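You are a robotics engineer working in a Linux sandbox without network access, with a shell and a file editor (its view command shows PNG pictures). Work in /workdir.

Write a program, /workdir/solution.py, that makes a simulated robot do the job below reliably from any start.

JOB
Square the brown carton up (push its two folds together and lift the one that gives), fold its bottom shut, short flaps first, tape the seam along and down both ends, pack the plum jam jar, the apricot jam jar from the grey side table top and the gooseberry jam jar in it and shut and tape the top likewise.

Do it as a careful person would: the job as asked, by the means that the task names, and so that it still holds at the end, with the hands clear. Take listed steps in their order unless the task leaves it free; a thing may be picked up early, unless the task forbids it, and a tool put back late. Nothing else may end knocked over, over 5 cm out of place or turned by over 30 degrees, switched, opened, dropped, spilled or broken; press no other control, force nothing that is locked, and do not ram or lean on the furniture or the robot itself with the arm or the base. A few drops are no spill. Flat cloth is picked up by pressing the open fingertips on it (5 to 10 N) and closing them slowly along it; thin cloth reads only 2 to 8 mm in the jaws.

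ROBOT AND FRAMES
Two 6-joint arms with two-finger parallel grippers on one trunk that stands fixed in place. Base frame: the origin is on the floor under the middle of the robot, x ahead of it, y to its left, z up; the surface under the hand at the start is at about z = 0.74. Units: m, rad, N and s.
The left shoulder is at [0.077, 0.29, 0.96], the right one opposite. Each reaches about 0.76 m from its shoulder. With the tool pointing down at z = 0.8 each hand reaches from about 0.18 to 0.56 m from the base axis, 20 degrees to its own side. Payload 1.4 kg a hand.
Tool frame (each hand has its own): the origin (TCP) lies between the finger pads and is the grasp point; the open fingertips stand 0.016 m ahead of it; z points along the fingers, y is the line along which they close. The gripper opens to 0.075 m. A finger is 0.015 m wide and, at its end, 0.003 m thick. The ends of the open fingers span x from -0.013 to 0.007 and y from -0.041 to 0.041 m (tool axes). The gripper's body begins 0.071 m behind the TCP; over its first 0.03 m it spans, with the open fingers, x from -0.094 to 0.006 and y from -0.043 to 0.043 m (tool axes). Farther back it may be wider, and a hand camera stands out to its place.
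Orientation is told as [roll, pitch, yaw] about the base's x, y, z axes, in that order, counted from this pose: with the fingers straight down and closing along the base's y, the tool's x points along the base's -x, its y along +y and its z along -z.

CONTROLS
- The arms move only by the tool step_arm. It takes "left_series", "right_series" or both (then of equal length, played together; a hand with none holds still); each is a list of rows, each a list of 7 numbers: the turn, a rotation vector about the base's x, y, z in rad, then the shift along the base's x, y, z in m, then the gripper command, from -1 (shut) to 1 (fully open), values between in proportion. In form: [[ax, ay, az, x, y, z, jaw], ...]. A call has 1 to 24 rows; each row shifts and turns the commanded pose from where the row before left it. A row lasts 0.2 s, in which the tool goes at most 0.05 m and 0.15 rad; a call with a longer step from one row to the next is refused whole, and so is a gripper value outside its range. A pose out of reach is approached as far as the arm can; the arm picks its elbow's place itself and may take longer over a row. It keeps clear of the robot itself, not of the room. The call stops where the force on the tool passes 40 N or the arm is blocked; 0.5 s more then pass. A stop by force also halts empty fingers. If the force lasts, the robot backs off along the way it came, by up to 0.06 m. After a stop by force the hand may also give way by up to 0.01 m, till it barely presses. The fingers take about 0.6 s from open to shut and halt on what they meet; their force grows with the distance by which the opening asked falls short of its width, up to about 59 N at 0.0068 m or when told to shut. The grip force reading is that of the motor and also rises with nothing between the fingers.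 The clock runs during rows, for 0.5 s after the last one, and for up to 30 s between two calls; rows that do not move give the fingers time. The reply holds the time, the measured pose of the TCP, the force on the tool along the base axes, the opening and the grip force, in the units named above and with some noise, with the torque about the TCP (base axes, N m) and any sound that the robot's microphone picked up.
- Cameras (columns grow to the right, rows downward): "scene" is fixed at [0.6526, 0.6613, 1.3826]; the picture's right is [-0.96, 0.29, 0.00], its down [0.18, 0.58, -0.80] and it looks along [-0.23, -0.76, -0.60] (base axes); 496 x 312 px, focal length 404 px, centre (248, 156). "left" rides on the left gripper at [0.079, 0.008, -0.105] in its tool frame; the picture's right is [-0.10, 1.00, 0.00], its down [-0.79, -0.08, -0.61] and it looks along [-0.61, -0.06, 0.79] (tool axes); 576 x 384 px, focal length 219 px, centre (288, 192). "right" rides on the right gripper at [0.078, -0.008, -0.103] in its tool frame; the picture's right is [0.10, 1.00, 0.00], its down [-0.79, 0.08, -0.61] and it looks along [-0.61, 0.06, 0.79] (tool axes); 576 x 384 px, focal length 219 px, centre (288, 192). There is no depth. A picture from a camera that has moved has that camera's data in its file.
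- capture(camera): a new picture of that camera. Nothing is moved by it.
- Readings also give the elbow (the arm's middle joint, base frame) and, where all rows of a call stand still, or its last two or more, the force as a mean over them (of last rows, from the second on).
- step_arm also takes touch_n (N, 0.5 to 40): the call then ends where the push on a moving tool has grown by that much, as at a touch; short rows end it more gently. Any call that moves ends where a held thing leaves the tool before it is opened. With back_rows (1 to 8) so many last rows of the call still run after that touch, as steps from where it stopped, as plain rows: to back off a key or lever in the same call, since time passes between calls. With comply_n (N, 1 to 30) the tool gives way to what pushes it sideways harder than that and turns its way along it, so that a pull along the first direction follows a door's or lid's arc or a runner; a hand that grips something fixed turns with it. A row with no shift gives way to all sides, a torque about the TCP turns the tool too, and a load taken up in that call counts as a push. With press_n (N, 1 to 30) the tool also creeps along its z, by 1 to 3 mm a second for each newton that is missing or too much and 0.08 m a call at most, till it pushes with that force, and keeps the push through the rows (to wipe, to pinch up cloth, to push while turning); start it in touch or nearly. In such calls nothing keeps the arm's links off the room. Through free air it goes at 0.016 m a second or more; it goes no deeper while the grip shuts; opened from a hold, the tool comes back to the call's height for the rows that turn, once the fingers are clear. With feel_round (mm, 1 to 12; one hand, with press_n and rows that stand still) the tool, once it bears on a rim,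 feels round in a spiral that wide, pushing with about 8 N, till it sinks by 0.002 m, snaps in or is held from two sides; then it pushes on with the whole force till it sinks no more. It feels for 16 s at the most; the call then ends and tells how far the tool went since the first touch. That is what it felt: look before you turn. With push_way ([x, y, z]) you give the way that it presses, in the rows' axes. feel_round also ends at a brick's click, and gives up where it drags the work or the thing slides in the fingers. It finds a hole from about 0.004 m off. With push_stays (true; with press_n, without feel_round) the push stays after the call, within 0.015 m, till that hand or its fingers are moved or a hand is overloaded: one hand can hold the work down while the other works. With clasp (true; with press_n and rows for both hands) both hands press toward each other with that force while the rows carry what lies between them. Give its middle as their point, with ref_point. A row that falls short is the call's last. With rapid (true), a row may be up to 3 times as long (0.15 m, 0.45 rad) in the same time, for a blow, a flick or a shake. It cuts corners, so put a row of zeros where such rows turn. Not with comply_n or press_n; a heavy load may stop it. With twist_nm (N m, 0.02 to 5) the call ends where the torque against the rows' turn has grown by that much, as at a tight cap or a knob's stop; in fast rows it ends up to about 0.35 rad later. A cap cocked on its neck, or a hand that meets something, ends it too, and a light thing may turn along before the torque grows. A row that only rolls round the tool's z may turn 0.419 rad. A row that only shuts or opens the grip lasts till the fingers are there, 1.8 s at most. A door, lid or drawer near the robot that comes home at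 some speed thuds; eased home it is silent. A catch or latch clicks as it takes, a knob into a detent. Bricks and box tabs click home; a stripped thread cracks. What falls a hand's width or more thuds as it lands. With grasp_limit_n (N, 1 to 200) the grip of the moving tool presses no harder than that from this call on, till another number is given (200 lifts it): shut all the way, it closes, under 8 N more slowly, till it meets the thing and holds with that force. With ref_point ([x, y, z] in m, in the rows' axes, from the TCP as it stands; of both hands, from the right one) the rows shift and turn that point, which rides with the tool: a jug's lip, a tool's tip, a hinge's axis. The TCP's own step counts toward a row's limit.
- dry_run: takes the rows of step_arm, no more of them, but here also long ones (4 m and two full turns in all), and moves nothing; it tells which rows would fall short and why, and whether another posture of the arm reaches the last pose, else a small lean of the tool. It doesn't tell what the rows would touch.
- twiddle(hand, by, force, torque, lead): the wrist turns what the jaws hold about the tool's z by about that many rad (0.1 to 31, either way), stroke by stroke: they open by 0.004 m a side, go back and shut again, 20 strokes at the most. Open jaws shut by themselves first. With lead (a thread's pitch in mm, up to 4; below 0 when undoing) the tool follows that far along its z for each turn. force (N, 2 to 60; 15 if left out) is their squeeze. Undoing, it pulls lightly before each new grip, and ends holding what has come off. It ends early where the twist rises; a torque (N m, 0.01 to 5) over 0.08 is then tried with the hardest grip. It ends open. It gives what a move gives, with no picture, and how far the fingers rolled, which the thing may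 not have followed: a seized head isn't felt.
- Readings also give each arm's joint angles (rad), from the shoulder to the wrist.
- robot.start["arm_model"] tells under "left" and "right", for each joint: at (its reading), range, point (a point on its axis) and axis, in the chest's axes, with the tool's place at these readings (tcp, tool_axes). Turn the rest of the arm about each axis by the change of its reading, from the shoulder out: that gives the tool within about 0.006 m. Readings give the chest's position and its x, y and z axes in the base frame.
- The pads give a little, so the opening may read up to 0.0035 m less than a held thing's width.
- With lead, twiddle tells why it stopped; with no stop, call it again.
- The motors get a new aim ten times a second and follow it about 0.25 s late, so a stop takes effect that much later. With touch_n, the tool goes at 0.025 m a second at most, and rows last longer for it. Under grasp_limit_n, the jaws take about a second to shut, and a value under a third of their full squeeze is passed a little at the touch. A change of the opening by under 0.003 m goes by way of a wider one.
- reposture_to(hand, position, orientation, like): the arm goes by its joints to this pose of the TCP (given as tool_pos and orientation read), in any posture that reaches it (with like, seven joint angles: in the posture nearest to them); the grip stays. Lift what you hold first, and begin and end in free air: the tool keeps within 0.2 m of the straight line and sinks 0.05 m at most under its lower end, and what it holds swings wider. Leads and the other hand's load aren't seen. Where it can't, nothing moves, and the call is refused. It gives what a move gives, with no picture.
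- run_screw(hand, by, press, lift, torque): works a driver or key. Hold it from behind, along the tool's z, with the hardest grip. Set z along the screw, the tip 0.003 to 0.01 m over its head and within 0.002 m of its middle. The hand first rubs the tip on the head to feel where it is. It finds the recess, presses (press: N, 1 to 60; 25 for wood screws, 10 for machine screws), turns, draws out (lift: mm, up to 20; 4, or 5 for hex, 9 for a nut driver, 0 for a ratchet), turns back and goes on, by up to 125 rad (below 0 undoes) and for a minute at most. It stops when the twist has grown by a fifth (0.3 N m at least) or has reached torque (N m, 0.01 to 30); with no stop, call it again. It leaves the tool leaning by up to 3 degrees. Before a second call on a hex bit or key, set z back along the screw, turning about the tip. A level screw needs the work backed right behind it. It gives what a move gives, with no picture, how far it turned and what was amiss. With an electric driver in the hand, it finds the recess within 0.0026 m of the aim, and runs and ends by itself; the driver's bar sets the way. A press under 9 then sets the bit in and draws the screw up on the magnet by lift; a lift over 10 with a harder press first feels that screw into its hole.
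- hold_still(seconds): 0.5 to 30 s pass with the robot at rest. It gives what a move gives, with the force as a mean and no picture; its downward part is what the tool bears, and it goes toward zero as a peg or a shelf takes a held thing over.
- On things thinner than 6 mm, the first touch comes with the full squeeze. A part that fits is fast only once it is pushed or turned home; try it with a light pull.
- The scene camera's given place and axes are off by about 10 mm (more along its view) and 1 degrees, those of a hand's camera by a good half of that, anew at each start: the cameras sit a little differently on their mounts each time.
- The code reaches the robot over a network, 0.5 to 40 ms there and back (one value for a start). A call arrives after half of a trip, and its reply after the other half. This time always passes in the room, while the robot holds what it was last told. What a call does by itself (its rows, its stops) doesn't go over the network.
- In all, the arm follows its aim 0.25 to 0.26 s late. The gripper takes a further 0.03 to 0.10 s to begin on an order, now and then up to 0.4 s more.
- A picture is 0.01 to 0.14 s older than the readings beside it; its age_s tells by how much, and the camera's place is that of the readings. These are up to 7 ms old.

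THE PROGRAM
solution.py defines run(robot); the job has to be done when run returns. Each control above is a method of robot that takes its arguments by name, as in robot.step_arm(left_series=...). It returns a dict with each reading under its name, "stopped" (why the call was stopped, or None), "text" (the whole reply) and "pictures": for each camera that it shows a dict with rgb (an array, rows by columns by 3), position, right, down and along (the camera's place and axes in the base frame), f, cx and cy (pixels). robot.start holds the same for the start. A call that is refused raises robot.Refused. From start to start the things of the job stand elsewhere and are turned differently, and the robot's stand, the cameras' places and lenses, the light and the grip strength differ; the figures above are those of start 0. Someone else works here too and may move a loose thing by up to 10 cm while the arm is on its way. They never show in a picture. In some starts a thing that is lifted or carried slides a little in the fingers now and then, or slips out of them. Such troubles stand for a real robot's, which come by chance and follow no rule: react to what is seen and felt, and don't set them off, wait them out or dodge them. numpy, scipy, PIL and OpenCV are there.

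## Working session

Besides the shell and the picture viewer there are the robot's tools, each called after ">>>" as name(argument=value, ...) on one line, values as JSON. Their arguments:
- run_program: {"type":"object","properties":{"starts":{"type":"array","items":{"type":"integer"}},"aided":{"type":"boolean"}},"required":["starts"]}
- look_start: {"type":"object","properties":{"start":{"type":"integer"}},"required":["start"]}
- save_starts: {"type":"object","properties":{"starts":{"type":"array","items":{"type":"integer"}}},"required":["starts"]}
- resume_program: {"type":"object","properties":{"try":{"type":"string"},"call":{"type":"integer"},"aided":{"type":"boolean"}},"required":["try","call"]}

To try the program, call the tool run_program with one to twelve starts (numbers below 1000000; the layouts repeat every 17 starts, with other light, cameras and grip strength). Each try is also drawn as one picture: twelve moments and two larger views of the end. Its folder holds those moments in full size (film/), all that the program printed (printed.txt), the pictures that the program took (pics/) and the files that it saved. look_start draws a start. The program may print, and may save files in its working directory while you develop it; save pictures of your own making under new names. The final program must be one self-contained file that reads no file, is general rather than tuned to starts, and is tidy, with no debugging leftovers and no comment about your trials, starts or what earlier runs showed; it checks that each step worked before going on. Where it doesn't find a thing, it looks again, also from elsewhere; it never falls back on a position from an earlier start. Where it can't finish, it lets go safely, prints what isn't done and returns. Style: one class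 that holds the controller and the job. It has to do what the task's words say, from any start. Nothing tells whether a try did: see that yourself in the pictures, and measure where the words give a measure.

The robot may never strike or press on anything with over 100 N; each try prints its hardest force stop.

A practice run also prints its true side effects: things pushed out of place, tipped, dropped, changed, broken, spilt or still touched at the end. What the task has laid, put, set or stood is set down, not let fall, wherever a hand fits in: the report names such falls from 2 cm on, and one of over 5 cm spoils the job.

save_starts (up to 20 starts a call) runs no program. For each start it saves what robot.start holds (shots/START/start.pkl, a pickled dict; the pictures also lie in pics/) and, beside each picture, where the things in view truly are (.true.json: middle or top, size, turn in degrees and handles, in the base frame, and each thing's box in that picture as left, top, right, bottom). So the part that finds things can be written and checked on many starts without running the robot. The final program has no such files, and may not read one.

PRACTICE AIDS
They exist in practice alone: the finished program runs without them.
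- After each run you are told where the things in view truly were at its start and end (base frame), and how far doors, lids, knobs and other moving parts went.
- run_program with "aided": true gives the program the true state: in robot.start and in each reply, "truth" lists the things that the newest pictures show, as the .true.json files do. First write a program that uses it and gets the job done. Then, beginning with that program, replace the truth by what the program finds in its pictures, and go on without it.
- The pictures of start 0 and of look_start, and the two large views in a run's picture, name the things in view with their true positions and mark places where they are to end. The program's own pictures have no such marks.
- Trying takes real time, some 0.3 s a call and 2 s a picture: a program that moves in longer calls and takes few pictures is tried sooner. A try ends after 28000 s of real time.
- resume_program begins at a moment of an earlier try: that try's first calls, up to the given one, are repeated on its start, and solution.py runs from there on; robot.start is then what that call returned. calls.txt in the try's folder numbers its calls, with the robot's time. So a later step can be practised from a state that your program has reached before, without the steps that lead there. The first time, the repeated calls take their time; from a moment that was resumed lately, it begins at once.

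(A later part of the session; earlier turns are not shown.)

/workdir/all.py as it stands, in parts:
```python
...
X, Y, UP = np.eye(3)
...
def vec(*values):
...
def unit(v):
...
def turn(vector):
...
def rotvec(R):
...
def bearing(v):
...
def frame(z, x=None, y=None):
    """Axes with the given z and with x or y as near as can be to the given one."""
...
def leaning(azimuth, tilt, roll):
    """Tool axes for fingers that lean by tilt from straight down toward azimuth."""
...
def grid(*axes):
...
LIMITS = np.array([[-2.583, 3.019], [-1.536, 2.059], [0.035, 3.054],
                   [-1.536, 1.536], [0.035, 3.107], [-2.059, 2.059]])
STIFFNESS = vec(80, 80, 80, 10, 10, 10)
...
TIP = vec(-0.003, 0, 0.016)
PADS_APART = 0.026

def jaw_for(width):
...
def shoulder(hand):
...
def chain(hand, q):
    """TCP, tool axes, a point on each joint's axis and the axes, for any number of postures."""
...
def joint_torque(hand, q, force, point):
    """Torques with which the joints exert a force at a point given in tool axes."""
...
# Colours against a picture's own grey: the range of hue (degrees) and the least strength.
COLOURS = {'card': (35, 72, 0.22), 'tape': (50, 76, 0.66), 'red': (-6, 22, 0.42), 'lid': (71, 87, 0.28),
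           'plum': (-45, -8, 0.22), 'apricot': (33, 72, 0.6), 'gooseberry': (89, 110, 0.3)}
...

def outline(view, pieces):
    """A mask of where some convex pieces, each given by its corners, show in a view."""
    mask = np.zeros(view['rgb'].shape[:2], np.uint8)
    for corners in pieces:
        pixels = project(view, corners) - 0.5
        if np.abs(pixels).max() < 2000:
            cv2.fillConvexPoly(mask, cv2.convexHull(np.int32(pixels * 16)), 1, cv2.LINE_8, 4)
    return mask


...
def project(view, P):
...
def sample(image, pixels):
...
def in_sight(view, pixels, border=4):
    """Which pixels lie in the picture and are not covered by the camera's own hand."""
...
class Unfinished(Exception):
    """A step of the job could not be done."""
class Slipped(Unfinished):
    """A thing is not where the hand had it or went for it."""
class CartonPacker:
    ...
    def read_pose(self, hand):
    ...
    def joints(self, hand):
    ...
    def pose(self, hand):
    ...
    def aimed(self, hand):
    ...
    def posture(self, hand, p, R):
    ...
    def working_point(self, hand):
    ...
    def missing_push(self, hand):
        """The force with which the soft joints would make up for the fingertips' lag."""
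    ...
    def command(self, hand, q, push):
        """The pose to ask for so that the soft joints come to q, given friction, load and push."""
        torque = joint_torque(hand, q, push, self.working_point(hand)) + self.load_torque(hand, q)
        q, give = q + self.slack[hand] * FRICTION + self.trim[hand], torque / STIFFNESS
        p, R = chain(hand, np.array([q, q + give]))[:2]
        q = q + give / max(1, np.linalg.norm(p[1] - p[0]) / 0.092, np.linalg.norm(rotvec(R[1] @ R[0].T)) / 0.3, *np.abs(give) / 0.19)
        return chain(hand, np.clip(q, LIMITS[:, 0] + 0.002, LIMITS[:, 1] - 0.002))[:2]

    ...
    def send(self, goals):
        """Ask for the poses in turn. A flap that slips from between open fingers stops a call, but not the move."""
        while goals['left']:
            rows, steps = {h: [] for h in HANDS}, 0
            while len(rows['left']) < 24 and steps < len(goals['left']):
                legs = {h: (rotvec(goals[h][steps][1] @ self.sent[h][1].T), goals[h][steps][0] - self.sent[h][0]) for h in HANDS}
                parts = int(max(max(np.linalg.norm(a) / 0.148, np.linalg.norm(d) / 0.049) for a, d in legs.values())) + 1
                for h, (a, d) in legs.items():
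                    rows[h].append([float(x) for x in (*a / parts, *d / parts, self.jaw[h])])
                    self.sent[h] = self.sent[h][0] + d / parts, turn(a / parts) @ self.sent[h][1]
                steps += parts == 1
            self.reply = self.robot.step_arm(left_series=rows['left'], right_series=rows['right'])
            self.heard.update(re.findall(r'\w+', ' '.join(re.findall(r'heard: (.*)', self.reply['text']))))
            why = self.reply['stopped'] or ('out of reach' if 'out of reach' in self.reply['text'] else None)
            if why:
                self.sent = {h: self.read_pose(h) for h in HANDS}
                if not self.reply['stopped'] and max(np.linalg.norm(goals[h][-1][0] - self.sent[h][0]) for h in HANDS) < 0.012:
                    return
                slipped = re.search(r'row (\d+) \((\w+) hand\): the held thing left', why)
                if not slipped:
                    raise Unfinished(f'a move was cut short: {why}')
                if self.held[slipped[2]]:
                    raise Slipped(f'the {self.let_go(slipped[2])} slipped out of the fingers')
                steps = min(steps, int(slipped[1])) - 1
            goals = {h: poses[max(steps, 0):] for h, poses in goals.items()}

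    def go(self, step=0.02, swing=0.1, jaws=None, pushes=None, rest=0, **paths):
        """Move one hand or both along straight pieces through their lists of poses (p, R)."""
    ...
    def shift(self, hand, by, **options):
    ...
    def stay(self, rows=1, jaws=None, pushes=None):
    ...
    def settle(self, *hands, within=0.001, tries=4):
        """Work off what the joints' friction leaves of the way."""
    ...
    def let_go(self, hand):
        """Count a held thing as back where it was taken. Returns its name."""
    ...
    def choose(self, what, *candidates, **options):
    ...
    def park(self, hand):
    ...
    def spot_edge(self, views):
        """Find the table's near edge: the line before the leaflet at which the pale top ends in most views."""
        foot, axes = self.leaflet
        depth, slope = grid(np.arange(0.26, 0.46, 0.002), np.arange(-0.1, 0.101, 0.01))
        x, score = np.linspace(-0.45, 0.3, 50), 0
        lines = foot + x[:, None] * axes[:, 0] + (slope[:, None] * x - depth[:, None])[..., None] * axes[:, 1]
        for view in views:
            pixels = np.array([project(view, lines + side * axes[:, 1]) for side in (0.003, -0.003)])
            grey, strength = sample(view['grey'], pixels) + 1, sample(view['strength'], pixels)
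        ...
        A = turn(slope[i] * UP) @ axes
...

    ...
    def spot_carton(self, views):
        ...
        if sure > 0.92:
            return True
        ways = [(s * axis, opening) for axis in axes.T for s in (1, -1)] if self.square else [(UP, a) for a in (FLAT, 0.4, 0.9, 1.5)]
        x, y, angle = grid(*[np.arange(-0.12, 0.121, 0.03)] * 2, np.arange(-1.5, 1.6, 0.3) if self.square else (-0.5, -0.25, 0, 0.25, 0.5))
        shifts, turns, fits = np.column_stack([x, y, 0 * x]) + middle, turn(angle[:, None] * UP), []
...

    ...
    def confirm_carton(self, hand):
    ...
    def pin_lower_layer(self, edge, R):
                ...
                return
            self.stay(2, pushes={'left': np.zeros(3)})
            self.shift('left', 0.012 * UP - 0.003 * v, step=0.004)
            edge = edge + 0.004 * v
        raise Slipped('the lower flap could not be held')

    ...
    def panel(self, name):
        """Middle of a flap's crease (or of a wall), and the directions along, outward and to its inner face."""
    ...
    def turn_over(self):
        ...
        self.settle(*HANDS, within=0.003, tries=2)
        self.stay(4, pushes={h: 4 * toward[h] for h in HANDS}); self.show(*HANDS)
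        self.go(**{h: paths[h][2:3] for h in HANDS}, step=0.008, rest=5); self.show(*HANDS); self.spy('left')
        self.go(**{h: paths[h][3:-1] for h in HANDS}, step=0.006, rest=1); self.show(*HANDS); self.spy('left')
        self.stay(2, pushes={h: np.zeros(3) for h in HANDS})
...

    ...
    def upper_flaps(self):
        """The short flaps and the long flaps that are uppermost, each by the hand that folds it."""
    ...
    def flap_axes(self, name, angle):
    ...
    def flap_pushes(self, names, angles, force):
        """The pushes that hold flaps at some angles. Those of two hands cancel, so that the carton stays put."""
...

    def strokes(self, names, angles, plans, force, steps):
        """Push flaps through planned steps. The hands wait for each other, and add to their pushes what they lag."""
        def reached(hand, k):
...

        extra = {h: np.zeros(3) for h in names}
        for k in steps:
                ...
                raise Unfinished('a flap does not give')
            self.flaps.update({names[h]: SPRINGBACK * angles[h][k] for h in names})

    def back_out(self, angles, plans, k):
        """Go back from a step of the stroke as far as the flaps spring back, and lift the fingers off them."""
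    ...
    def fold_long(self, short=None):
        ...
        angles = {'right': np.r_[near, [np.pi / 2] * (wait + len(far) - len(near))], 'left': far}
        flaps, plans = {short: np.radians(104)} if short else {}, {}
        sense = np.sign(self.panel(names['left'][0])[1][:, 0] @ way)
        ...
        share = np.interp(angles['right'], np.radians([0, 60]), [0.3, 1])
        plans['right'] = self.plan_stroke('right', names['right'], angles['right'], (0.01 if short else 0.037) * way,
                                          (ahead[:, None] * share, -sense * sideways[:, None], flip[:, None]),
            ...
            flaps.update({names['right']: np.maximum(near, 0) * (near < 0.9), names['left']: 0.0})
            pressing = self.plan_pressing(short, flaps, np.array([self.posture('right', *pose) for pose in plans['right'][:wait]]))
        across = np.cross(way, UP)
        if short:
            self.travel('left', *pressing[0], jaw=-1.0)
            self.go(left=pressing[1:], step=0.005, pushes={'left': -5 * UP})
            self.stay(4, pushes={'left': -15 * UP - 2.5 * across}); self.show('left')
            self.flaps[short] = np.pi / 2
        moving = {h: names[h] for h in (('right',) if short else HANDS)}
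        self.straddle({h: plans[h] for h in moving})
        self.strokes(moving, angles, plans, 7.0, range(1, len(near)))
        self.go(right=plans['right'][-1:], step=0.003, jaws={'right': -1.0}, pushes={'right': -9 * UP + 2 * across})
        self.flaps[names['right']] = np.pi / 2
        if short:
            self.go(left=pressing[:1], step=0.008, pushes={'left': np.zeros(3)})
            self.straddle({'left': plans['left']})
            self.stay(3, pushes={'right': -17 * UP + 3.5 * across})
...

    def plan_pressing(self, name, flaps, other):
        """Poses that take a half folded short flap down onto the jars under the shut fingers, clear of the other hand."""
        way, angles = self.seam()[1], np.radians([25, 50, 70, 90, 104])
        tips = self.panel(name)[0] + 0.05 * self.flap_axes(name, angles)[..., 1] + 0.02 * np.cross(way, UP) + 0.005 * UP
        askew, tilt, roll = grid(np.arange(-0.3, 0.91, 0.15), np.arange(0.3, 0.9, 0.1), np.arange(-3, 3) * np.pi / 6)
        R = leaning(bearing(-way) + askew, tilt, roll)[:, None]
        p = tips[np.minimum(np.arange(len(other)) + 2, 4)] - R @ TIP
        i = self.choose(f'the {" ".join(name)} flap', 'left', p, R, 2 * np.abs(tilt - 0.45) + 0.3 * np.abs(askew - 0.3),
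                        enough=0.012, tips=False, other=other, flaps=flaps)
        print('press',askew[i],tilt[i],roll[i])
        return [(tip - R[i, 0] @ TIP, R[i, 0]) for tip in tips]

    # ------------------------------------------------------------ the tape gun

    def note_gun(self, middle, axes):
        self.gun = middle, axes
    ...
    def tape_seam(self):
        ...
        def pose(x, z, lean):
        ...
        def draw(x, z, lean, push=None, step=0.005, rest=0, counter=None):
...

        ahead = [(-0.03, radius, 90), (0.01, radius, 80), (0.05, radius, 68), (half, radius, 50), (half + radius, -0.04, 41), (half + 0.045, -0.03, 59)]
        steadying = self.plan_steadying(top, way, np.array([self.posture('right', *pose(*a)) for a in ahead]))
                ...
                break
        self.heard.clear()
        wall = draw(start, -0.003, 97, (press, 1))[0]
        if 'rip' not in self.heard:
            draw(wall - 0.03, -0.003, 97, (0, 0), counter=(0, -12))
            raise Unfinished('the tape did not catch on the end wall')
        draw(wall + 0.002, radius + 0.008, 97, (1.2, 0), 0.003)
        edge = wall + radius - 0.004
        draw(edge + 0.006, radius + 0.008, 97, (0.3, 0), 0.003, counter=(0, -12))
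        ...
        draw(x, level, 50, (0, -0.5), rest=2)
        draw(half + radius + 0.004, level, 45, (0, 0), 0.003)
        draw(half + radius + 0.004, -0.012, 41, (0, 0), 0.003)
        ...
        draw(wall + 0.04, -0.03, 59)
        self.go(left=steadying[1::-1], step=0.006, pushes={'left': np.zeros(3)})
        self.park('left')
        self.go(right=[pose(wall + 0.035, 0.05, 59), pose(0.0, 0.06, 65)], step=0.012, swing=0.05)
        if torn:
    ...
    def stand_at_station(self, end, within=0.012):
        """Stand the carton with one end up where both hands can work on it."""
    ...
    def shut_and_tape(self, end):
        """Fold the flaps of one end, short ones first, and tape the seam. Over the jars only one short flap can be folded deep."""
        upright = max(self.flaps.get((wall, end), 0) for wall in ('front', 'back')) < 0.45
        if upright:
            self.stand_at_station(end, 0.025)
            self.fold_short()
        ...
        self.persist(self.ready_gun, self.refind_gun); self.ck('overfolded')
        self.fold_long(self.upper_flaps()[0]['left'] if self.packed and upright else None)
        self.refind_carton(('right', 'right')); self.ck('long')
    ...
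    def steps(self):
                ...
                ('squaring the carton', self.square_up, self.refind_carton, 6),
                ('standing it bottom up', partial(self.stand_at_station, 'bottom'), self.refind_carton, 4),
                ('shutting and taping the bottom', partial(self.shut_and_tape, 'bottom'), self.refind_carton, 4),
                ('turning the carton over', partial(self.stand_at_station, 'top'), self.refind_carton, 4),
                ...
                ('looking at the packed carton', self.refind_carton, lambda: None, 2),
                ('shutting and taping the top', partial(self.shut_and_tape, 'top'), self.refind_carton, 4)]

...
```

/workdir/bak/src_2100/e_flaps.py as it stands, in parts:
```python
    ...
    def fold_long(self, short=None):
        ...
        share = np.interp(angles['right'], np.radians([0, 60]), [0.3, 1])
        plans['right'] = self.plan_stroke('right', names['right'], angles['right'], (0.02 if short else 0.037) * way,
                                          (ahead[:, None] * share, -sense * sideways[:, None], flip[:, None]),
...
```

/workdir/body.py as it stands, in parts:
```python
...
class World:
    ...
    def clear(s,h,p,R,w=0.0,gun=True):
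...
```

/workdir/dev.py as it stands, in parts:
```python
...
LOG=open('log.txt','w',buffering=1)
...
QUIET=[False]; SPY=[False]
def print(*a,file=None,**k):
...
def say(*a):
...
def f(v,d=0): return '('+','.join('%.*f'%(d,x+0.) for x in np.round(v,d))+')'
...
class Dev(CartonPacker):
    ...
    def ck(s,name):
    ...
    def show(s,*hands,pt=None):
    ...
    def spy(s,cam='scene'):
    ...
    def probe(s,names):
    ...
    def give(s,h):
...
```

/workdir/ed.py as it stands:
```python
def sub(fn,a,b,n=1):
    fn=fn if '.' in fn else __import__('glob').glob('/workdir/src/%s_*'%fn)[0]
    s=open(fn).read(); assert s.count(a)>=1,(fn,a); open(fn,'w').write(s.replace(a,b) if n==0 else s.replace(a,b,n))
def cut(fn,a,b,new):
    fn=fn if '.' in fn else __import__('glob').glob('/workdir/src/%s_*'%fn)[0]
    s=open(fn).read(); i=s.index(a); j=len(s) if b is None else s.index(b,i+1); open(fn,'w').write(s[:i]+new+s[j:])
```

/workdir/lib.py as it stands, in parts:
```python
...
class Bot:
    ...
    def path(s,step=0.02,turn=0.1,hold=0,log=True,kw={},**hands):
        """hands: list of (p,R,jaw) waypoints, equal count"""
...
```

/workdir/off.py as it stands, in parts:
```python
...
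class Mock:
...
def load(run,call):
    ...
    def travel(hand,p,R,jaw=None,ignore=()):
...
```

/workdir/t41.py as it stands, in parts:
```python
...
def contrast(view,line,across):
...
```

```bash
cd /workdir && cp -r src bak/src_0640 && cat > solution.py <<'E'
import os; os.environ['OMP_NUM_THREADS']=os.environ['OPENBLAS_NUM_THREADS']='1'
import sys; sys.path.insert(0,'/workdir')
from dev import *
cv2.setNumThreads(1)
class Free(Dev):
    def command(self, hand, q, push):
        torque = joint_torque(hand, q, push, self.working_point(hand))
        return chain(hand, np.clip(q + torque / STIFFNESS, LIMITS[:, 0] + 0.002, LIMITS[:, 1] - 0.002))[:2]
def run(robot):
    QUIET[0]=True
    s=Free(robot); s.park('right')
    tip=vec(0.30,0.10,0.742)
    for az,tilt,roll,rate in ((0,0.3,0,1),(0,0.8,0,1),(0,0.8,0,4),(0,0.8,1.57,1),(1.0,0.8,0,1),(0,0.55,0,1),(-0.5,1.0,0,1)):
        R=leaning(np.array([bearing(tip-shoulder('left'))+az]),np.array([tilt]),np.array([roll]))[0]
        try:
            s.go(left=[(tip+0.1*UP-R@TIP,R)],jaws={'left':-1.0}); s.go(left=[(tip-R@TIP,R)],step=0.01)
            last=''
            for F in np.arange(6,32,rate):
                want=s.command('left',s.aim['left'],-F*UP)
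                s.stay(1,pushes={'left':-F*UP})
                p,Rm=s.read_pose('left'); last='F %d give %s lag %.3f rot %.2f ft %s'%(F,f(s.give('left'),2),np.linalg.norm(s.sent['left'][0]-p),np.linalg.norm(rotvec(s.sent['left'][1]@Rm.T)),f(s.reply['left_ft_force']))
            say(az,tilt,roll,rate,'no stop',last)
        except Unfinished as e:
            say(az,tilt,roll,rate,last,'|',str(e)[40:110],f(s.joints('left'),2))
        s.stay(3,pushes={'left':np.zeros(3)}); s.shift('left',0.08*UP)
E
python mont.py 1 1 start0/pics/000_scene.png >/dev/null 2>&1; python - <<'E'
import json
d=json.load(open('/workdir/shots/0/pics/000_scene.true.json'))
for t in (d if isinstance(d,list) else d['things']):
    if t['name'] in ('brown carton','red tape gun','inside') or 'jar' in t['name']: print(t['name'],t.get('centre') or t.get('top'),t.get('yaw'))
E
```

```text
brown carton [0.425, -0.12, 0.742] -135.0
plum jam jar [0.693, 0.174, 0.771] -81.0
apricot jam jar [0.568, 0.063, 0.771] 64.0
gooseberry jam jar [0.657, -0.061, 0.771] 150.0
red tape gun [0.247, -0.416, 0.769] -40.0
```

```bash
cd /workdir && sed -i 's/tip=vec(0.30,0.10,0.742)/tip=vec(0.40,-0.07,0.75)/' solution.py
```

```text
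(no output)
```

>>> run_program(starts=[0], aided=true)

```text
start 0: the program ran to its end; ended at 131 s after 122 calls; force stops 0; side effects: none; picture: runs/080_start0/film.png
truly, at the start (base frame, m): brown carton middle [0.425, -0.12, 0.742], turned -135.0 degrees; plum jam jar middle [0.693, 0.174, 0.771], turned -81.0 degrees; brown carton inside top [0.395, -0.09, 0.813], turned -135.0 degrees; apricot jam jar middle [0.568, 0.063, 0.771], turned 64.0 degrees; gooseberry jam jar middle [0.657, -0.061, 0.771], turned 150.0 degrees; brown carton back bottom flap middle [0.267, -0.159, 0.751], turned to 0.0 degrees (shut 90.0, open 0.0); brown carton back wall middle [0.326, -0.218, 0.751], turned to 178.0 degrees (shut 90.0, open 0.0); brown carton front bottom flap middle [0.366, -0.06, 0.742], turned to 0.0 degrees (shut 90.0, open 0.0); brown carton left bottom flap middle [0.39, -0.042, 0.748], turned to 0.0 degrees (shut 90.0, open 0.0); brown carton left wall middle [0.446, -0.099, 0.748], turned to 2.0 degrees (shut 90.0, open 0.0); brown carton back top flap middle [0.385, -0.278, 0.751], turned to 0.0 degrees (shut 90.0, open 0.0); brown carton front top flap middle [0.484, -0.179, 0.742], turned to 0.0 degrees (shut 90.0, open 0.0); brown carton left top flap middle [0.503, -0.155, 0.748], turned to 0.0 degrees (shut 90.0, open 0.0); red tape gun middle [0.247, -0.416, 0.769], turned -40.0 degrees; carton leaflet middle [0.632, -0.392, 0.873], turned -135.0 degrees
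truly, at the end (base frame, m): brown carton middle [0.439, -0.153, 0.742], turned -144.0 degrees; plum jam jar middle [0.693, 0.174, 0.771], turned -81.0 degrees; brown carton inside top [0.414, -0.119, 0.814], turned -144.0 degrees; apricot jam jar middle [0.568, 0.063, 0.771], turned 64.0 degrees; gooseberry jam jar middle [0.657, -0.061, 0.771], turned 150.0 degrees; brown carton left bottom flap middle [0.417, -0.071, 0.748], turned to 0.4 degrees (shut 90.0, open 0.0); brown carton front bottom flap middle [0.39, -0.085, 0.742], turned to -0.0 degrees (shut 90.0, open 0.0); brown carton left wall middle [0.464, -0.135, 0.748], turned to 2.0 degrees (shut 90.0, open 0.0); brown carton back bottom flap middle [0.277, -0.167, 0.751], turned to 0.0 degrees (shut 90.0, open 0.0); brown carton left top flap middle [0.51, -0.2, 0.748], turned to 0.0 degrees (shut 90.0, open 0.0); brown carton front top flap middle [0.488, -0.221, 0.742], turned to 0.0 degrees (shut 90.0, open 0.0); brown carton back wall middle [0.326, -0.235, 0.751], turned to 178.0 degrees (shut 90.0, open 0.0); red tape gun middle [0.247, -0.416, 0.769], turned -40.0 degrees; brown carton right bottom flap middle [0.255, -0.188, 0.744], turned to 0.0 degrees (shut 90.0, open 0.0); brown carton right wall middle [0.301, -0.253, 0.744], turned to 2.0 degrees (shut 90.0, open 0.0); brown carton back top flap middle [0.375, -0.303, 0.751], turned to 0.0 degrees (shut 90.0, open 0.0)
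truly, parts that move: brown carton back bottom flap turns from 90 (shut) to 0 (open) degrees: 0 at the start, 0 to 0 on the way, 0 at the end; brown carton back wall turns from 90 (shut) to 0 (open) degrees: 178 at the start, 178 to 178 on the way, 178 at the end; brown carton front bottom flap turns from 90 (shut) to 0 (open) degrees: 0 at the start, -0.1 to 0.1 on the way, -0 at the end; brown carton left bottom flap turns from 90 (shut) to 0 (open) degrees: 0 at the start, 0 to 0.6 on the way, 0.4 at the end; brown carton left wall turns from 90 (shut) to 0 (open) degrees: 2 at the start, 2 to 2 on the way, 2 at the end; brown carton back top flap turns from 90 (shut) to 0 (open) degrees: 0 at the start, 0 to 0 on the way, 0 at the end; brown carton front top flap turns from 90 (shut) to 0 (open) degrees: 0 at the start, 0 to 0 on the way, 0 at the end; brown carton left top flap turns from 90 (shut) to 0 (open) degrees: 0 at the start, 0 to 0 on the way, 0 at the end
0 0.3 0 1 no stop F 31 give (0.00,0.17,0.10,0.13,0.00,0.00) lag 0.139 rot 0.39 ft (-1,1,27)
0 0.8 0 1 F 15 give (-0.01,0.10,0.06,0.23,0.01,0.00) lag 0.128 rot 0.39 ft (-2,2,16) | left hand): the arm was blocked (hand on something outside); the comma (0.83,0.69,2.00,-0.43,1.56,0.00)
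0 0.8 0 4 F 18 give (-0.01,0.10,0.10,0.20,0.01,-0.01) lag 0.142 rot 0.41 ft (-6,6,30) | left hand): the arm was blocked (hand on something outside); the comma (0.83,0.69,1.98,-0.36,1.56,0.01)
0 0.8 1.57 1 F 12 give (-0.05,0.03,0.03,0.31,-0.16,0.00) lag 0.105 rot 0.40 ft (-4,3,18) | left hand): the arm was blocked; the commanded pose is now the measure (0.99,0.78,2.14,-0.69,1.80,-1.47)
1.0 0.8 0 1 F 20 give (-0.01,0.16,-0.05,0.37,-0.17,0.03) lag 0.129 rot 0.48 ft (0,0,22) | left hand): the arm was blocked (hand on something outside); the comma (1.02,0.84,1.66,0.07,2.33,1.02)
0 0.55 0 1 F 25 give (-0.02,0.12,0.13,0.19,-0.01,0.02) lag 0.154 rot 0.44 ft (0,-1,30) | left hand): the arm was blocked (hand on something outside); the comma (0.85,0.78,1.65,0.15,1.58,-0.02)
-0.5 1.0 0 1 F 10 give (-0.01,0.06,0.04,0.18,0.04,0.03) lag 0.090 rot 0.31 ft (2,0,15) | left hand): the arm was blocked (hand on something outside); the comma (0.67,0.77,2.05,-0.67,1.02,-0.43)
```

```bash
cd /workdir && grep -A70 "CK taped" runs/079_start22/log.txt | cut -c1-190 | head -60; echo; for r in 079_start20 079_start21 079_start33 079_start27; do grep -A7 "CK taped" runs/$r/log.txt | head -8| cut -c1-190; done
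```

```text
CK taped call 418 t 776 cpu 57
tip left -0.6 (-0.46,-0.55,-0.70) (0.01,0.78,-0.62)
tip right 0.0 (0.31,0.72,-0.62) (0.67,-0.63,-0.39)
     confirm the carton right 86032 0.00
[427] |l tip(35.6,69.8,147.3) e(-1.3,-2.2,-3.0) r0 F(-0.2,0.0,-3.6) w0.0 |r tip(37.4,71.4,0.9) e(0.6,-0.6,3.3) r0 F(-0.4,-3.0,1.4) w0.0
[429] |l tip(66.8,-102.0,129.1) e(4.9,-3.0,-21.2) r5 F(-0.6,0.2,-0.5) w0.0 |r tip(59.1,-115.4,13.8) e(-2.8,-16.4,16.3) r5 F(-0.1,0.3,0.4) w0.0
[431] |l tip(-50.5,-13.7,139.2) e(-2.3,-9.7,-11.1) r2 F(1.2,0.2,-2.2) w0.0 |r tip(-57.9,-92.4,47.7) e(-9.8,-88.4,50.2) r22 F(-1.7,14.8,5.1) w0.0
     fit 0.902
     class (1,-1,0) 1.53 0.911 0
     class (-1,1,0) 1.53 0.946 27690
     class (0,0,1) 1.53 0.905 0
     class (0,0,-1) 1.53 0.913 0
     class (1,1,0) 1.53 0.905 0
     class (-1,-1,0) 1.53 0.899 0
[439]      carton True moved (31,-40,57) y (0.68,-0.73,0.00) open 87.6 fb:90 lb:89 bb:89 rb:90
     truth 11 res 1.0 moved (38,-53,-1) (137.1,116.5,4.5) open 87.2 fb:90 lb:89 bb:90 rb:90
Trying again: no flap to carry the carton by is in reach.
!439 no flap to carry the carton by is in reach @carry_carton<stand_at_station
     fb:90 lw:87 rb:91 | F (1,65,-8) 36.0 87 
     fit 0.924
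[449]      carton True moved (7,2,0) y (0.59,-0.81,0.00) open 88.0 fb:90 lb:89 bb:89 rb:90
     truth 11 res 1.1 moved (37,-62,-1) (-143.9,-108.0,-4.6) open 87.2 fb:90 lb:89 bb:90 rb:91
carry right 0.33
     confirm the carton right 43217 0.04
[457] |r tip(-102.9,90.8,117.6) e(2.0,-0.6,-0.6) r0 F(2.6,-0.7,-1.5) w0.0
Trying again: the fingers missed the flap.
!457 the fingers missed the flap @carry_carton<stand_at_station
     bb:90 fb:90 lb:89 lw:87 rb:91 | F (1,66,5) 46.0 87 
     fit 0.941
[467]      carton True moved (-18,10,0) y (0.75,-0.66,0.00) open 87.7 fb:90 lb:89 bb:89 rb:90
     truth 11 res 1.3 moved (50,-49,-1) (-115.5,-137.9,-4.6) open 87.2 fb:90 lb:89 bb:90 rb:91
Trying again: no flap to carry the carton by is in reach.
!467 no flap to carry the carton by is in reach @carry_carton<stand_at_station
     bb:90 fb:90 lw:87 rb:91 | F (1,70,-3) 50.0 87 
     fit 0.931
[477]      carton True moved (0,4,0) y (0.77,-0.64,0.00) open 88.0 fb:90 lb:89 bb:89 rb:90
     truth 11 res 1.3 moved (49,-51,-1) (-113.7,-139.4,-4.6) open 87.2 fb:90 lb:89 bb:90 rb:91
Stopped: no flap to carry the carton by is in reach. Not done: turning the carton over, packing the plum jam jar, packing the apricot jam jar, packing the gooseberry jam jar, looking at the 
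!477 no flap to carry the carton by is in reach @carry_carton<stand_at_station
     bb:90 fb:90 lw:87 rb:91 | F (1,71,-8) 50.0 87 
found:70 gun:89 placed:172 opened:222 squared:222 standing:241 short:268 overfolded:324 long:364 half:385 edge:392 down:399 laid:411 taped:418 
!439 no flap to carry the carton by is in reach @carry_carton<stand_at_station
 
!457 the fingers missed the flap @carry_carton<stand_at_station
 
!467 no flap to carry the carton by is in reach @carry_carton<stand_at_station
 
!477 no flap to carry the carton by is in reach @carry_carton<stand_at_station
 cpu 72

CK taped call 627 t 1126 cpu 67
tip left -0.6 (-0.48,-0.62,-0.62) (-0.06,0.73,-0.68)
tip right 0.0 (-0.29,0.73,-0.62) (0.69,0.61,0.39)
     confirm the carton right 55592 0.01
[636] |l tip(-44.1,69.9,2.3) e(-1.1,-2.1,4.6) r0 F(0.1,-0.5,3.4) w0.0 |r tip(-40.4,69.9,146.8) e(2.5,-2.1,-3.7) r1 F(1.1,4.0,-6.6) w0.0
[638] |l tip(-73.2,-92.2,4.8) e(-5.3,6.8,7.2) r2 F(0.5,-0.8,2.9) w0.0 |r tip(-68.7,-102.6,149.0) e(-0.7,-3.6,-1.5) r1 F(1.0,2.8,-5.8) w0.0
[640] |l tip(41.7,-14.0,9.0) e(-0.4,-10.0,11.4) r2 F(-0.3,-0.1,2.5) w0.0 |r tip(43.6,-7.6,150.3) e(1.6,-3.6,-0.2) r1 F(1.4,3.7,-6.2) w0.0
     fit 0.965
CK taped call 512 t 942 cpu 64
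tip left 0.0 (-0.48,-0.53,-0.70) (0.04,0.78,-0.62)
tip right 0.0 (0.23,0.75,-0.62) (0.18,0.59,0.78)
     confirm the carton right 64337 0.00
[521] |l tip(38.8,74.2,149.4) e(1.6,2.2,-1.2) r1 F(0.3,-0.9,-3.6) w0.0 |r tip(37.4,70.9,1.5) e(0.2,-1.1,4.0) r1 F(-1.2,-1.1,1.3) w0.0
[523] |l tip(66.6,-96.1,146.0) e(4.3,2.9,-4.6) r2 F(-0.7,-0.9,-3.2) w0.0 |r tip(58.5,-97.5,0.4) e(-3.7,1.4,2.9) r1 F(-0.2,-1.7,1.0) w0.0
[525] |l tip(-45.5,-10.4,144.8) e(2.2,-6.3,-5.8) r1 F(-1.3,0.6,-3.7) w0.0 |r tip(-49.6,-12.0,1.9) e(-1.8,-8.0,4.3) r2 F(0.1,1.4,3.9) w0.0
     fit 0.965
CK taped call 645 t 1170 cpu 72
tip left 0.0 (-0.77,-0.46,-0.45) (-0.25,0.86,-0.45)
tip right 0.0 (-0.24,0.75,-0.62) (-0.19,0.59,0.78)
     confirm the carton right 83307 0.01
[655] |l tip(-43.3,72.6,1.5) e(-0.6,0.6,3.3) r0 F(-1.3,-1.4,3.1) w0.0 |r tip(-46.4,71.8,147.9) e(-3.7,-0.3,-2.5) r1 F(0.7,1.2,-6.3) w0.0
[657] |l tip(-72.2,-90.1,1.7) e(-4.5,8.9,3.5) r2 F(-0.7,-1.9,3.3) w0.0 |r tip(-68.3,-101.8,147.8) e(-0.6,-2.9,-2.7) r1 F(0.5,2.3,-7.2) w0.0
[659] |l tip(47.1,-20.2,4.3) e(4.7,-16.2,6.2) r2 F(-0.9,0.4,3.3) w0.0 |r tip(45.2,-8.6,149.1) e(2.9,-4.7,-1.3) r0 F(0.4,0.9,-5.5) w0.0
     fit 0.968
CK taped call 386 t 703 cpu 44
tip left -0.3 (-0.62,-0.56,-0.54) (0.01,0.68,-0.73)
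tip right 0.0 (-0.04,0.72,-0.70) (0.47,0.63,0.62)
     confirm the carton right 61359 0.07
[396] |l tip(-45.0,71.8,0.5) e(-1.8,-0.3,4.2) r1 F(0.1,-0.3,3.6) w0.0 |r tip(-41.6,71.2,145.8) e(1.5,-0.8,-4.5) r1 F(0.1,-3.1,-0.6) w0.0
[398] |l tip(-71.6,-90.6,1.7) e(-3.5,8.3,5.4) r2 F(0.9,-0.7,3.5) w0.0 |r tip(-65.1,-100.4,147.1) e(2.9,-1.4,-3.2) r1 F(-0.4,-0.9,-2.2) w0.0
[400] |l tip(40.9,-7.9,3.4) e(-1.0,-3.9,7.1) r1 F(0.5,0.0,3.4) w0.0 |r tip(45.3,-6.2,147.5) e(3.4,-2.2,-2.9) r1 F(-0.4,-0.1,-3.3) w0.0
     fit 0.950
```

```bash
cd /workdir && grep "^stroke\|^press" runs/079_start26/log.txt | head -5; grep -h "^stroke left ('[fb]" runs/079*/log.txt | awk '{print $NF}' | sort | uniq -c; cat vw.py | head -20; python - <<'E'
import pickle,cv2,numpy as np
d=pickle.load(open('/workdir/runs/079_start26/view_0311.pkl','rb')); e=pickle.load(open('/workdir/runs/079_start26/view_0483.pkl','rb'))
im=np.hstack([x['view']['rgb'][40:260,60:400] for x in (d,e)])
cv2.imwrite('/workdir/v/m.png',cv2.resize(im[...,::-1],None,fx=2,fy=2,interpolation=cv2.INTER_CUBIC))
E
```

```text
stroke right ('left', 'bottom') (0.0,-0.3,1.0)
stroke left ('right', 'bottom') (0.6,0.3,-1.0)
stroke left ('front', 'bottom') (0.0,0.8,-1.0)
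stroke right ('back', 'bottom') (0.5,0.1,1.0)
stroke left ('front', 'bottom') (0.0,0.8,-1.0)
     26 (0.0,-0.8,-1.0)
     26 (0.0,0.8,-1.0)
import sys,pickle,glob,cv2,numpy as np
run='/workdir/runs/'+sys.argv[1]; out=[]
for c in sys.argv[2:]:
    d=pickle.load(open('%s/view_%04d.pkl'%(run,int(c)),'rb')); fn='/tmp/%s_%s.png'%(c,d['view']['name']); cv2.imwrite(fn,d['view']['rgb'][...,::-1]); out.append(fn)
print(' '.join(out))
```

View /workdir/v/m.png

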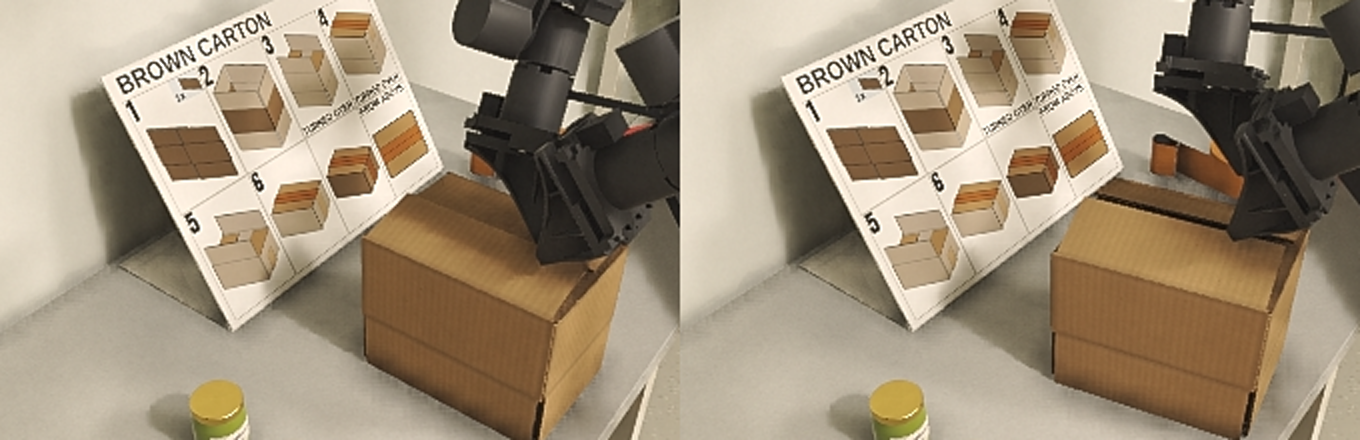

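```bash
cd /workdir && cat > e1.py <<'E'
from ed import *
# --- give cap, easing after a block
cut('c',"        q, give = q + self.slack[hand] * FRICTION + self.trim[hand], torque / STIFFNESS","        return chain(hand, np.clip(q, LIMITS",'''        give = torque / STIFFNESS + self.slack[hand] * FRICTION + self.trim[hand]
        p, R = chain(hand, np.array([q, q + give]))[:2]
        q = q + give / max(1, np.linalg.norm(p[1] - p[0]) / 0.095, np.linalg.norm(rotvec(R[1] @ R[0].T)) / 0.31, *np.abs(give) / 0.18)
''')
cut('c','        """Ask for the poses in turn.',"        while goals",'''        """Ask for the poses in turn. The move goes on if a flap slips from between the fingers, or, more gently, if a press was too hard."""
''')
cut('c',"                slipped = re.search(","            goals = {h: poses",'''                stop = re.search(r'row (\\d+) \\((\\w+) hand\\): the (held thing left|arm was blocked)', why)
                if not stop or ('blocked' in why and (np.linalg.norm(self.push[stop[2]]) < 8 or self.held[stop[2]])):
                    raise Unfinished(f'a move was cut short: {why}')
                hand, steps = stop[2], min(steps, int(stop[1])) - 1
                if self.held[hand]:
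                    raise Slipped(f'the {self.let_go(hand)} slipped out of the fingers')
                if 'blocked' in why:
                    here, facing = self.sent[hand]
                    self.push[hand] = 0.75 * self.push[hand]
                    goals[hand] = [(p + 0.2 * (here - p), turn(0.2 * rotvec(facing @ R.T)) @ R) for p, R in goals[hand]]
''')
# --- strokes
sub('e','''    def strokes(self, names, angles, plans, force, steps):
        """Push flaps through planned steps. The hands wait for each other, and add to their pushes what they lag."""''',
'''    def strokes(self, names, angles, plans, force, steps, braced=False):
        """Push flaps through planned steps. The hands wait for each other, and add to their pushes what they lag.
        Where the left hand braces the carton, it pushes back against the right one."""''')
cut('e',"        extra = {h: np.zeros(3) for h in names}","            self.flaps.update({names[h]: SPRINGBACK",'''        extra, bearing_down = {h: np.zeros(3) for h in names}, self.push['left'] * UP
        for k in steps:
            planned = self.flap_pushes(names, {h: angles[h][k] for h in names}, force)
            for _ in range(6):
                poses, pushes = {h: plans[h][k:k + 1] for h in names}, {h: planned[h] + extra[h] for h in names}
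                if braced:
                    poses['left'], pushes['left'] = [self.aimed('left')], bearing_down - pushes['right'] * (0.85, 0.85, 0)
                self.go(**poses, step=0.004, pushes=pushes)
                print('   ',k,*['%s %d>%d'%(h[0],np.degrees(angles[h][k]),np.degrees(reached(h,k)))+f(self.lag(h)@self.flap_axes(names[h],angles[h][k])*1000)+f(extra[h]@self.flap_axes(names[h],angles[h][k]),1) for h in names],f(self.lag('left')@self.axes*1000) if braced else '',file=LOG); self.probe(names)
                for h in names:
                    extra[h] += 0.7 * self.missing_push(h)
                    extra[h] /= max(1, np.linalg.norm(extra[h]) / (0.9 * force + 2))
                late = any(reached(h, k) < min(angles[h][k] - 0.08, 1.36) for h in names)
                if not late and all(np.linalg.norm(self.lag(h)) < 0.008 or angles[h][k] > 1.3 for h in names):
                    break
            if late:
                self.back_out(angles, {h: plans[h] for h in names}, k)
                raise Unfinished('a flap does not give')
''')
sub('e',"(0.01 if short else 0.037) * way","(0.02 if short else 0.037) * way")
cut('e',"            self.travel('left', *pressing[0], jaw=-1.0)","            self.flaps[short] = np.pi / 2",'''            self.travel('left', *pressing[0], jaw=jaw_for(BRACE))
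            self.confirm_carton('left')
            self.go(left=pressing[1:2], step=0.007)
            self.go(left=pressing[2:], step=0.005, pushes={'left': -5 * UP})
            self.stay(4, pushes={'left': -14 * UP - across}); self.show('left')
''')
sub('e',"self.strokes(moving, angles, plans, 7.0, range(1, len(near)))","self.strokes(moving, angles, plans, 7.0, range(1, len(near)), bool(short))")
sub('e',"            self.go(left=pressing[:1], step=0.008, pushes={'left': np.zeros(3)})\n","            self.stay(2, pushes={'left': np.zeros(3)})\n            self.go(left=pressing[1::-1], step=0.008)\n")
cut('e',"    def plan_pressing",None,'''    def plan_pressing(self, name, flaps, other):
        """Poses at which the left fingers, astride the far flap, take a half folded short flap down onto the jars,
        and then brace the carton: the inner finger on that flap, the outer one on the far wall."""
        way, angles = self.seam()[1], np.radians([25, 25, 50, 70, 90, 106])
        across = np.cross(way, UP)
        off = SHORT / 2 + CARD - BRACE / 2 + vec(1, 1, 1, 0.7, 0.3, 0) * (BRACE - CARD) / 2
        tips = self.panel(name)[0] + 0.05 * self.flap_axes(name, angles)[..., 1] + off[:, None] * across + 0.005 * UP
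        tips[0] += 0.035 * UP
        tilt, flip = grid(np.arange(0.1, 0.9, 0.1), (-1, 1))
        R = frame(-np.tan(tilt)[:, None] * way - UP, y=flip[:, None] * across)[:, None]
        p = tips[np.minimum(np.arange(len(other)), len(tips) - 1)] - R @ TIP
        i = self.choose(f'the {" ".join(name)} flap', 'left', p, R, 2 * np.abs(tilt - 0.35), BRACE, 0.012, tips=False, other=other, flaps=flaps)
        print('press',tilt[i],flip[i])
        return [(tip - R[i, 0] @ TIP, R[i, 0]) for tip in tips]
''')
sub('e',"flaps, plans = {short: np.radians(104)} if short else {}, {}","flaps, plans = {short: np.radians(106)} if short else {}, {}")
sub('e',"            pressing = self.plan_pressing(short, flaps, np.array([self.posture('right', *pose) for pose in plans['right'][:wait]]))",
"            pressing = self.plan_pressing(short, flaps, np.array([self.posture('right', *pose) for pose in plans['right'][:wait]]))")
sub('a',"PADS_APART = 0.026","PADS_APART, BRACE = 0.026, 0.036")
# --- job
cut('k',"        upright = max(self.flaps","            self.stand_at_station(end, 0.025)",'''        folded = {hand: self.flaps.get(name, 0) > 0.45 for hand, name in self.upper_flaps()[1].items()}
        if not any(folded.values()):
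''')
sub('k',"if self.packed and upright else None","if self.packed and not folded['left'] else None")
sub('k',"'bottom'), self.refind_carton, 4),\n                ('turning","'bottom'), self.refind_carton, 5),\n                ('turning")
sub('k',"partial(self.shut_and_tape, 'top'), self.refind_carton, 4)","partial(self.shut_and_tape, 'top'), self.refind_carton, 5)")
# --- tape
sub('f',"(half + radius, -0.04, 41), (half","(half + radius, -0.04, 46), (half")
sub('f',"        draw(wall + 0.002, radius + 0.008, 97, (1.2, 0), 0.003)\n","        self.heard.clear()\n        half += min(wall + half + radius - 0.005, 0)\n        draw(wall + 0.002, radius + 0.008, 97, (1.2, 0), 0.003)\n")
cut('f',"        draw(half + radius + 0.004, level, 45","        self.go(left=steadying[1::-1]",'''        wall = half + radius - 0.003
        draw(wall + 0.007, level, 48, (0, 0), 0.003)
        draw(wall + 0.007, -0.012, 46, (0, 0), 0.003)
        self.settle('right', within=0.002)
        draw(wall, -0.014, 46, (-press, -0.5), 0.001, rest=2, counter=(3, -12))
        draw(wall, -0.053, 47, (-press, -1)); self.ck('down')
        draw(wall, -0.055, 59, (-0.8 * press, -1))
        draw(wall + 0.002, -0.055, 59, (0, 0), 0.002, rest=2, counter=(0, -11))
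        draw(wall + 0.035, -0.03, 59)
''')
sub('f',"pose(wall + 0.035, 0.05, 59)","pose(wall + 0.03, 0.05, 59)")
cut('f',"        for view in views:\n            end = -SIDE",None,'''        across = np.cross(way, UP)
        seam = np.fmax(*(contrast(view, top + np.linspace(-0.09, 0.09, 10)[:, None] * way, across) for view in views)); print('     tape seam',f(seam*100))
        bare = np.sum(seam < 0.08) >= 4
        for view in views:
            end = -SIDE[view['name']] * way
            corner = top + (LONG / 2 + CARD) * end; print('     tape wall %.2f'%(unit(view['place'] - corner) @ end),f(100*contrast(view, corner - vec(0.012, 0.022)[:, None] * UP, across)))
            if unit(view['place'] - corner) @ end > 0.35:
                bare |= np.all(contrast(view, corner - vec(0.012, 0.022)[:, None] * UP, across) < 0.07)
        if bare:
            raise Unfinished('the tape does not lie as it should')
''')
sub('b',"'tape': (50, 76, 0.66), ","")
sub('b',"def outline(view, pieces):",'''def contrast(view, line, across):
    """How much the tint of a strip differs from that of the card beside it, at points along it; nan where it doesn't show."""
    pixels = project(view, line + vec(-0.012, 0, 0.012, -0.045, 0.045)[:, None, None] * across)
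    strength = sample(view['strength'], pixels)
    tint = strength * np.exp(1j * np.radians(sample(view['hue'], pixels)))
    shown = in_sight(view, pixels).all(0) & (strength[3:] > 0.2).all(0)
    return np.where(shown, np.abs(tint[:3].mean(0) - tint[3:].mean(0)), np.nan)


def outline(view, pieces):''')
# --- turn over
cut('d',"        self.stay(4, pushes={h: 4 * toward[h]","        self.go(**{h: paths[h][3:-1]",'''        self.stay(4, pushes={h: 5.2 * toward[h] for h in HANDS}); self.show(*HANDS)
        self.go(**{h: paths[h][2:3] for h in HANDS}, step=0.008, rest=5); self.show(*HANDS); self.spy('left')
        if sum(-self.lag(h) @ toward[h] for h in HANDS) > 0.026:
            raise Slipped('the carton slipped from between the fingertips')
''')
sub('ca',"        ways = [(s * axis, opening) for axis in axes.T for s in (1, -1)] if self.square else [(UP, a) for a in (FLAT, 0.4, 0.9, 1.5)]\n",
"""        faces = [axes[:, 1], -axes[:, 1]] + [self.panel(wall)[1][:, 2] for wall in WALLS]
        ways = [(face, opening) for face in faces] if self.square else [(UP, a) for a in (FLAT, 0.4, 0.9, 1.5)]
""")
E
python e1.py && cat t8.py | head -40; grep -n "class Mock" -A32 off.py
```

```text
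import os; os.environ['OMP_NUM_THREADS']=os.environ['OPENBLAS_NUM_THREADS']='1'
from off import *
import io,contextlib,traceback
from multiprocessing import Pool
def w(n):
    s=layout(n); b=io.StringIO(); t=time.time(); s.ck=lambda k:print('CK',k)
    with contextlib.redirect_stdout(b):
        try: s.park('left'); s.park('right'); s.first=1; s.note_strip(); s.plan_station(); s.work(); r=[l for l in b.getvalue().split('\n') if l.startswith(('Done','Stop'))][0][:90]
        except Exception as e: r='FAIL '+repr(e)+' '+' '.join(x.name for x in traceback.extract_tb(sys.exc_info()[2])[1:])
    open('/tmp/mock%d.txt'%n,'w').write(b.getvalue()); L=b.getvalue().split('\n')
    return '== %d %s cpu %.0f robot %.0f\n'%(n,r,time.time()-t,s.reply['t'])+('\n'.join('   '+l[:220] for l in L if l.startswith(('move','  no','   no','   best','!'))) if V else '')[:700]
V='-v' in sys.argv
if __name__=='__main__':
  with Pool(2) as P:
    for r in P.imap(w,[int(a) for a in sys.argv[1:] if a!='-v'] or range(17)): print(r.rstrip(),flush=True)
3:class Mock:
4-    """Ideal kinematic robot."""
5-    class Refused(Exception): pass
6-    def __init__(s,start):
7-        s.start=start; s.r={k:v for k,v in start.items() if k not in ('truth',)}; s.r.update(text='',stopped=None); s.log=[]
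8-        s.P={h:(np.array(start[h+'_tool_pos'],float),Rotation.from_euler('xyz',start[h+'_orientation']).as_matrix()@np.diag([-1.,1,-1])) for h in HANDS}
9-    def step_arm(s,**k):
10-        s.r=dict(s.r)
11-        for h in HANDS:
12-            rows=k.get(h+'_series',[])
13-            for row in rows:
14-                p,R=s.P[h]; s.P[h]=(p+row[3:6],turn(np.array(row[:3]))@R); s.r[h+'_width']=(row[6]+1)*0.0375
15-            if rows: n=len(rows)
16-            s.r[h+'_tool_pos']=s.P[h][0]; s.r[h+'_orientation']=Rotation.from_matrix(s.P[h][1]@np.diag([-1.,1,-1])).as_euler('xyz')
17-        s.r['t']+=0.2*n+0.5; s.r['text']='heard: rip'
18-        return s.r
19-    def hold_still(s,seconds): s.r['t']+=seconds; return s.r
20-def load(run,call):
21-    fn=glob.glob('/workdir/runs/%s*/ck_%d_*.pkl'%(run,call))[0]
22-    d,n,T,rp=pickle.load(open(fn,'rb'))
23-    s=Dev.__new__(Dev); s.jars={}; s.heard=set(); s.lens={h:dict(name=h,f=219.,centre=vec(288,192)) for h in HANDS}; s.__dict__.update(d); st={'t':float(fn.split('_')[-1][:-4]),'text':''}
24-    for h in HANDS:
25-        p,R=s.sent[h]; st[h+'_tool_pos']=p; st[h+'_orientation']=Rotation.from_matrix(R@np.diag([-1.,1,-1])).as_euler('xyz'); st[h+'_width']=(s.jaw[h]+1)*0.0375
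26-    s.robot=Spy(Mock(st)); s.robot.T=T; s.robot.n=n; s.reply=st; s.obstacles={}; s.rebuild()
27-    stub(s)
28-    return s
29-def stub(s):
30-    s.command=lambda h,q,push:chain(h,q)[:2]; s.spot_gun=s.spot_carton=s.spot_jar=lambda *a:True; s.confirm=lambda *a:None
31-    W={'take_jar':0.05,'take_gun':0.022,'carry_carton':0.003,'carton':0.003,'gun':0.022}
32-    s.width=lambda h:W.get(s.held[h]['name'],0.05) if s.held[h] else W.get(sys._getframe(1).f_code.co_name,0.0) if s.jaw[h]==-1 else s.reply[h+'_width']
33-    s.look=lambda h:{'name':h,'place':s.pose(h)[0]+s.pose(h)[1]@s.mount[h][0] if h in HANDS else np.zeros(3)}; globals()['votes']=dev.votes=lambda *a:np.zeros(1)
34-    s.spy=lambda *a:None; s.truth_carton=lambda:None; s.state=lambda:None; s.show=lambda *a,**k:None; s.ck=lambda n:None; s.settle=lambda *a,**k:None; s.gunstate=lambda:None; s.peek=lambda *a:None; Taper.rep=lambda *a:None
35-def truth(n):
```

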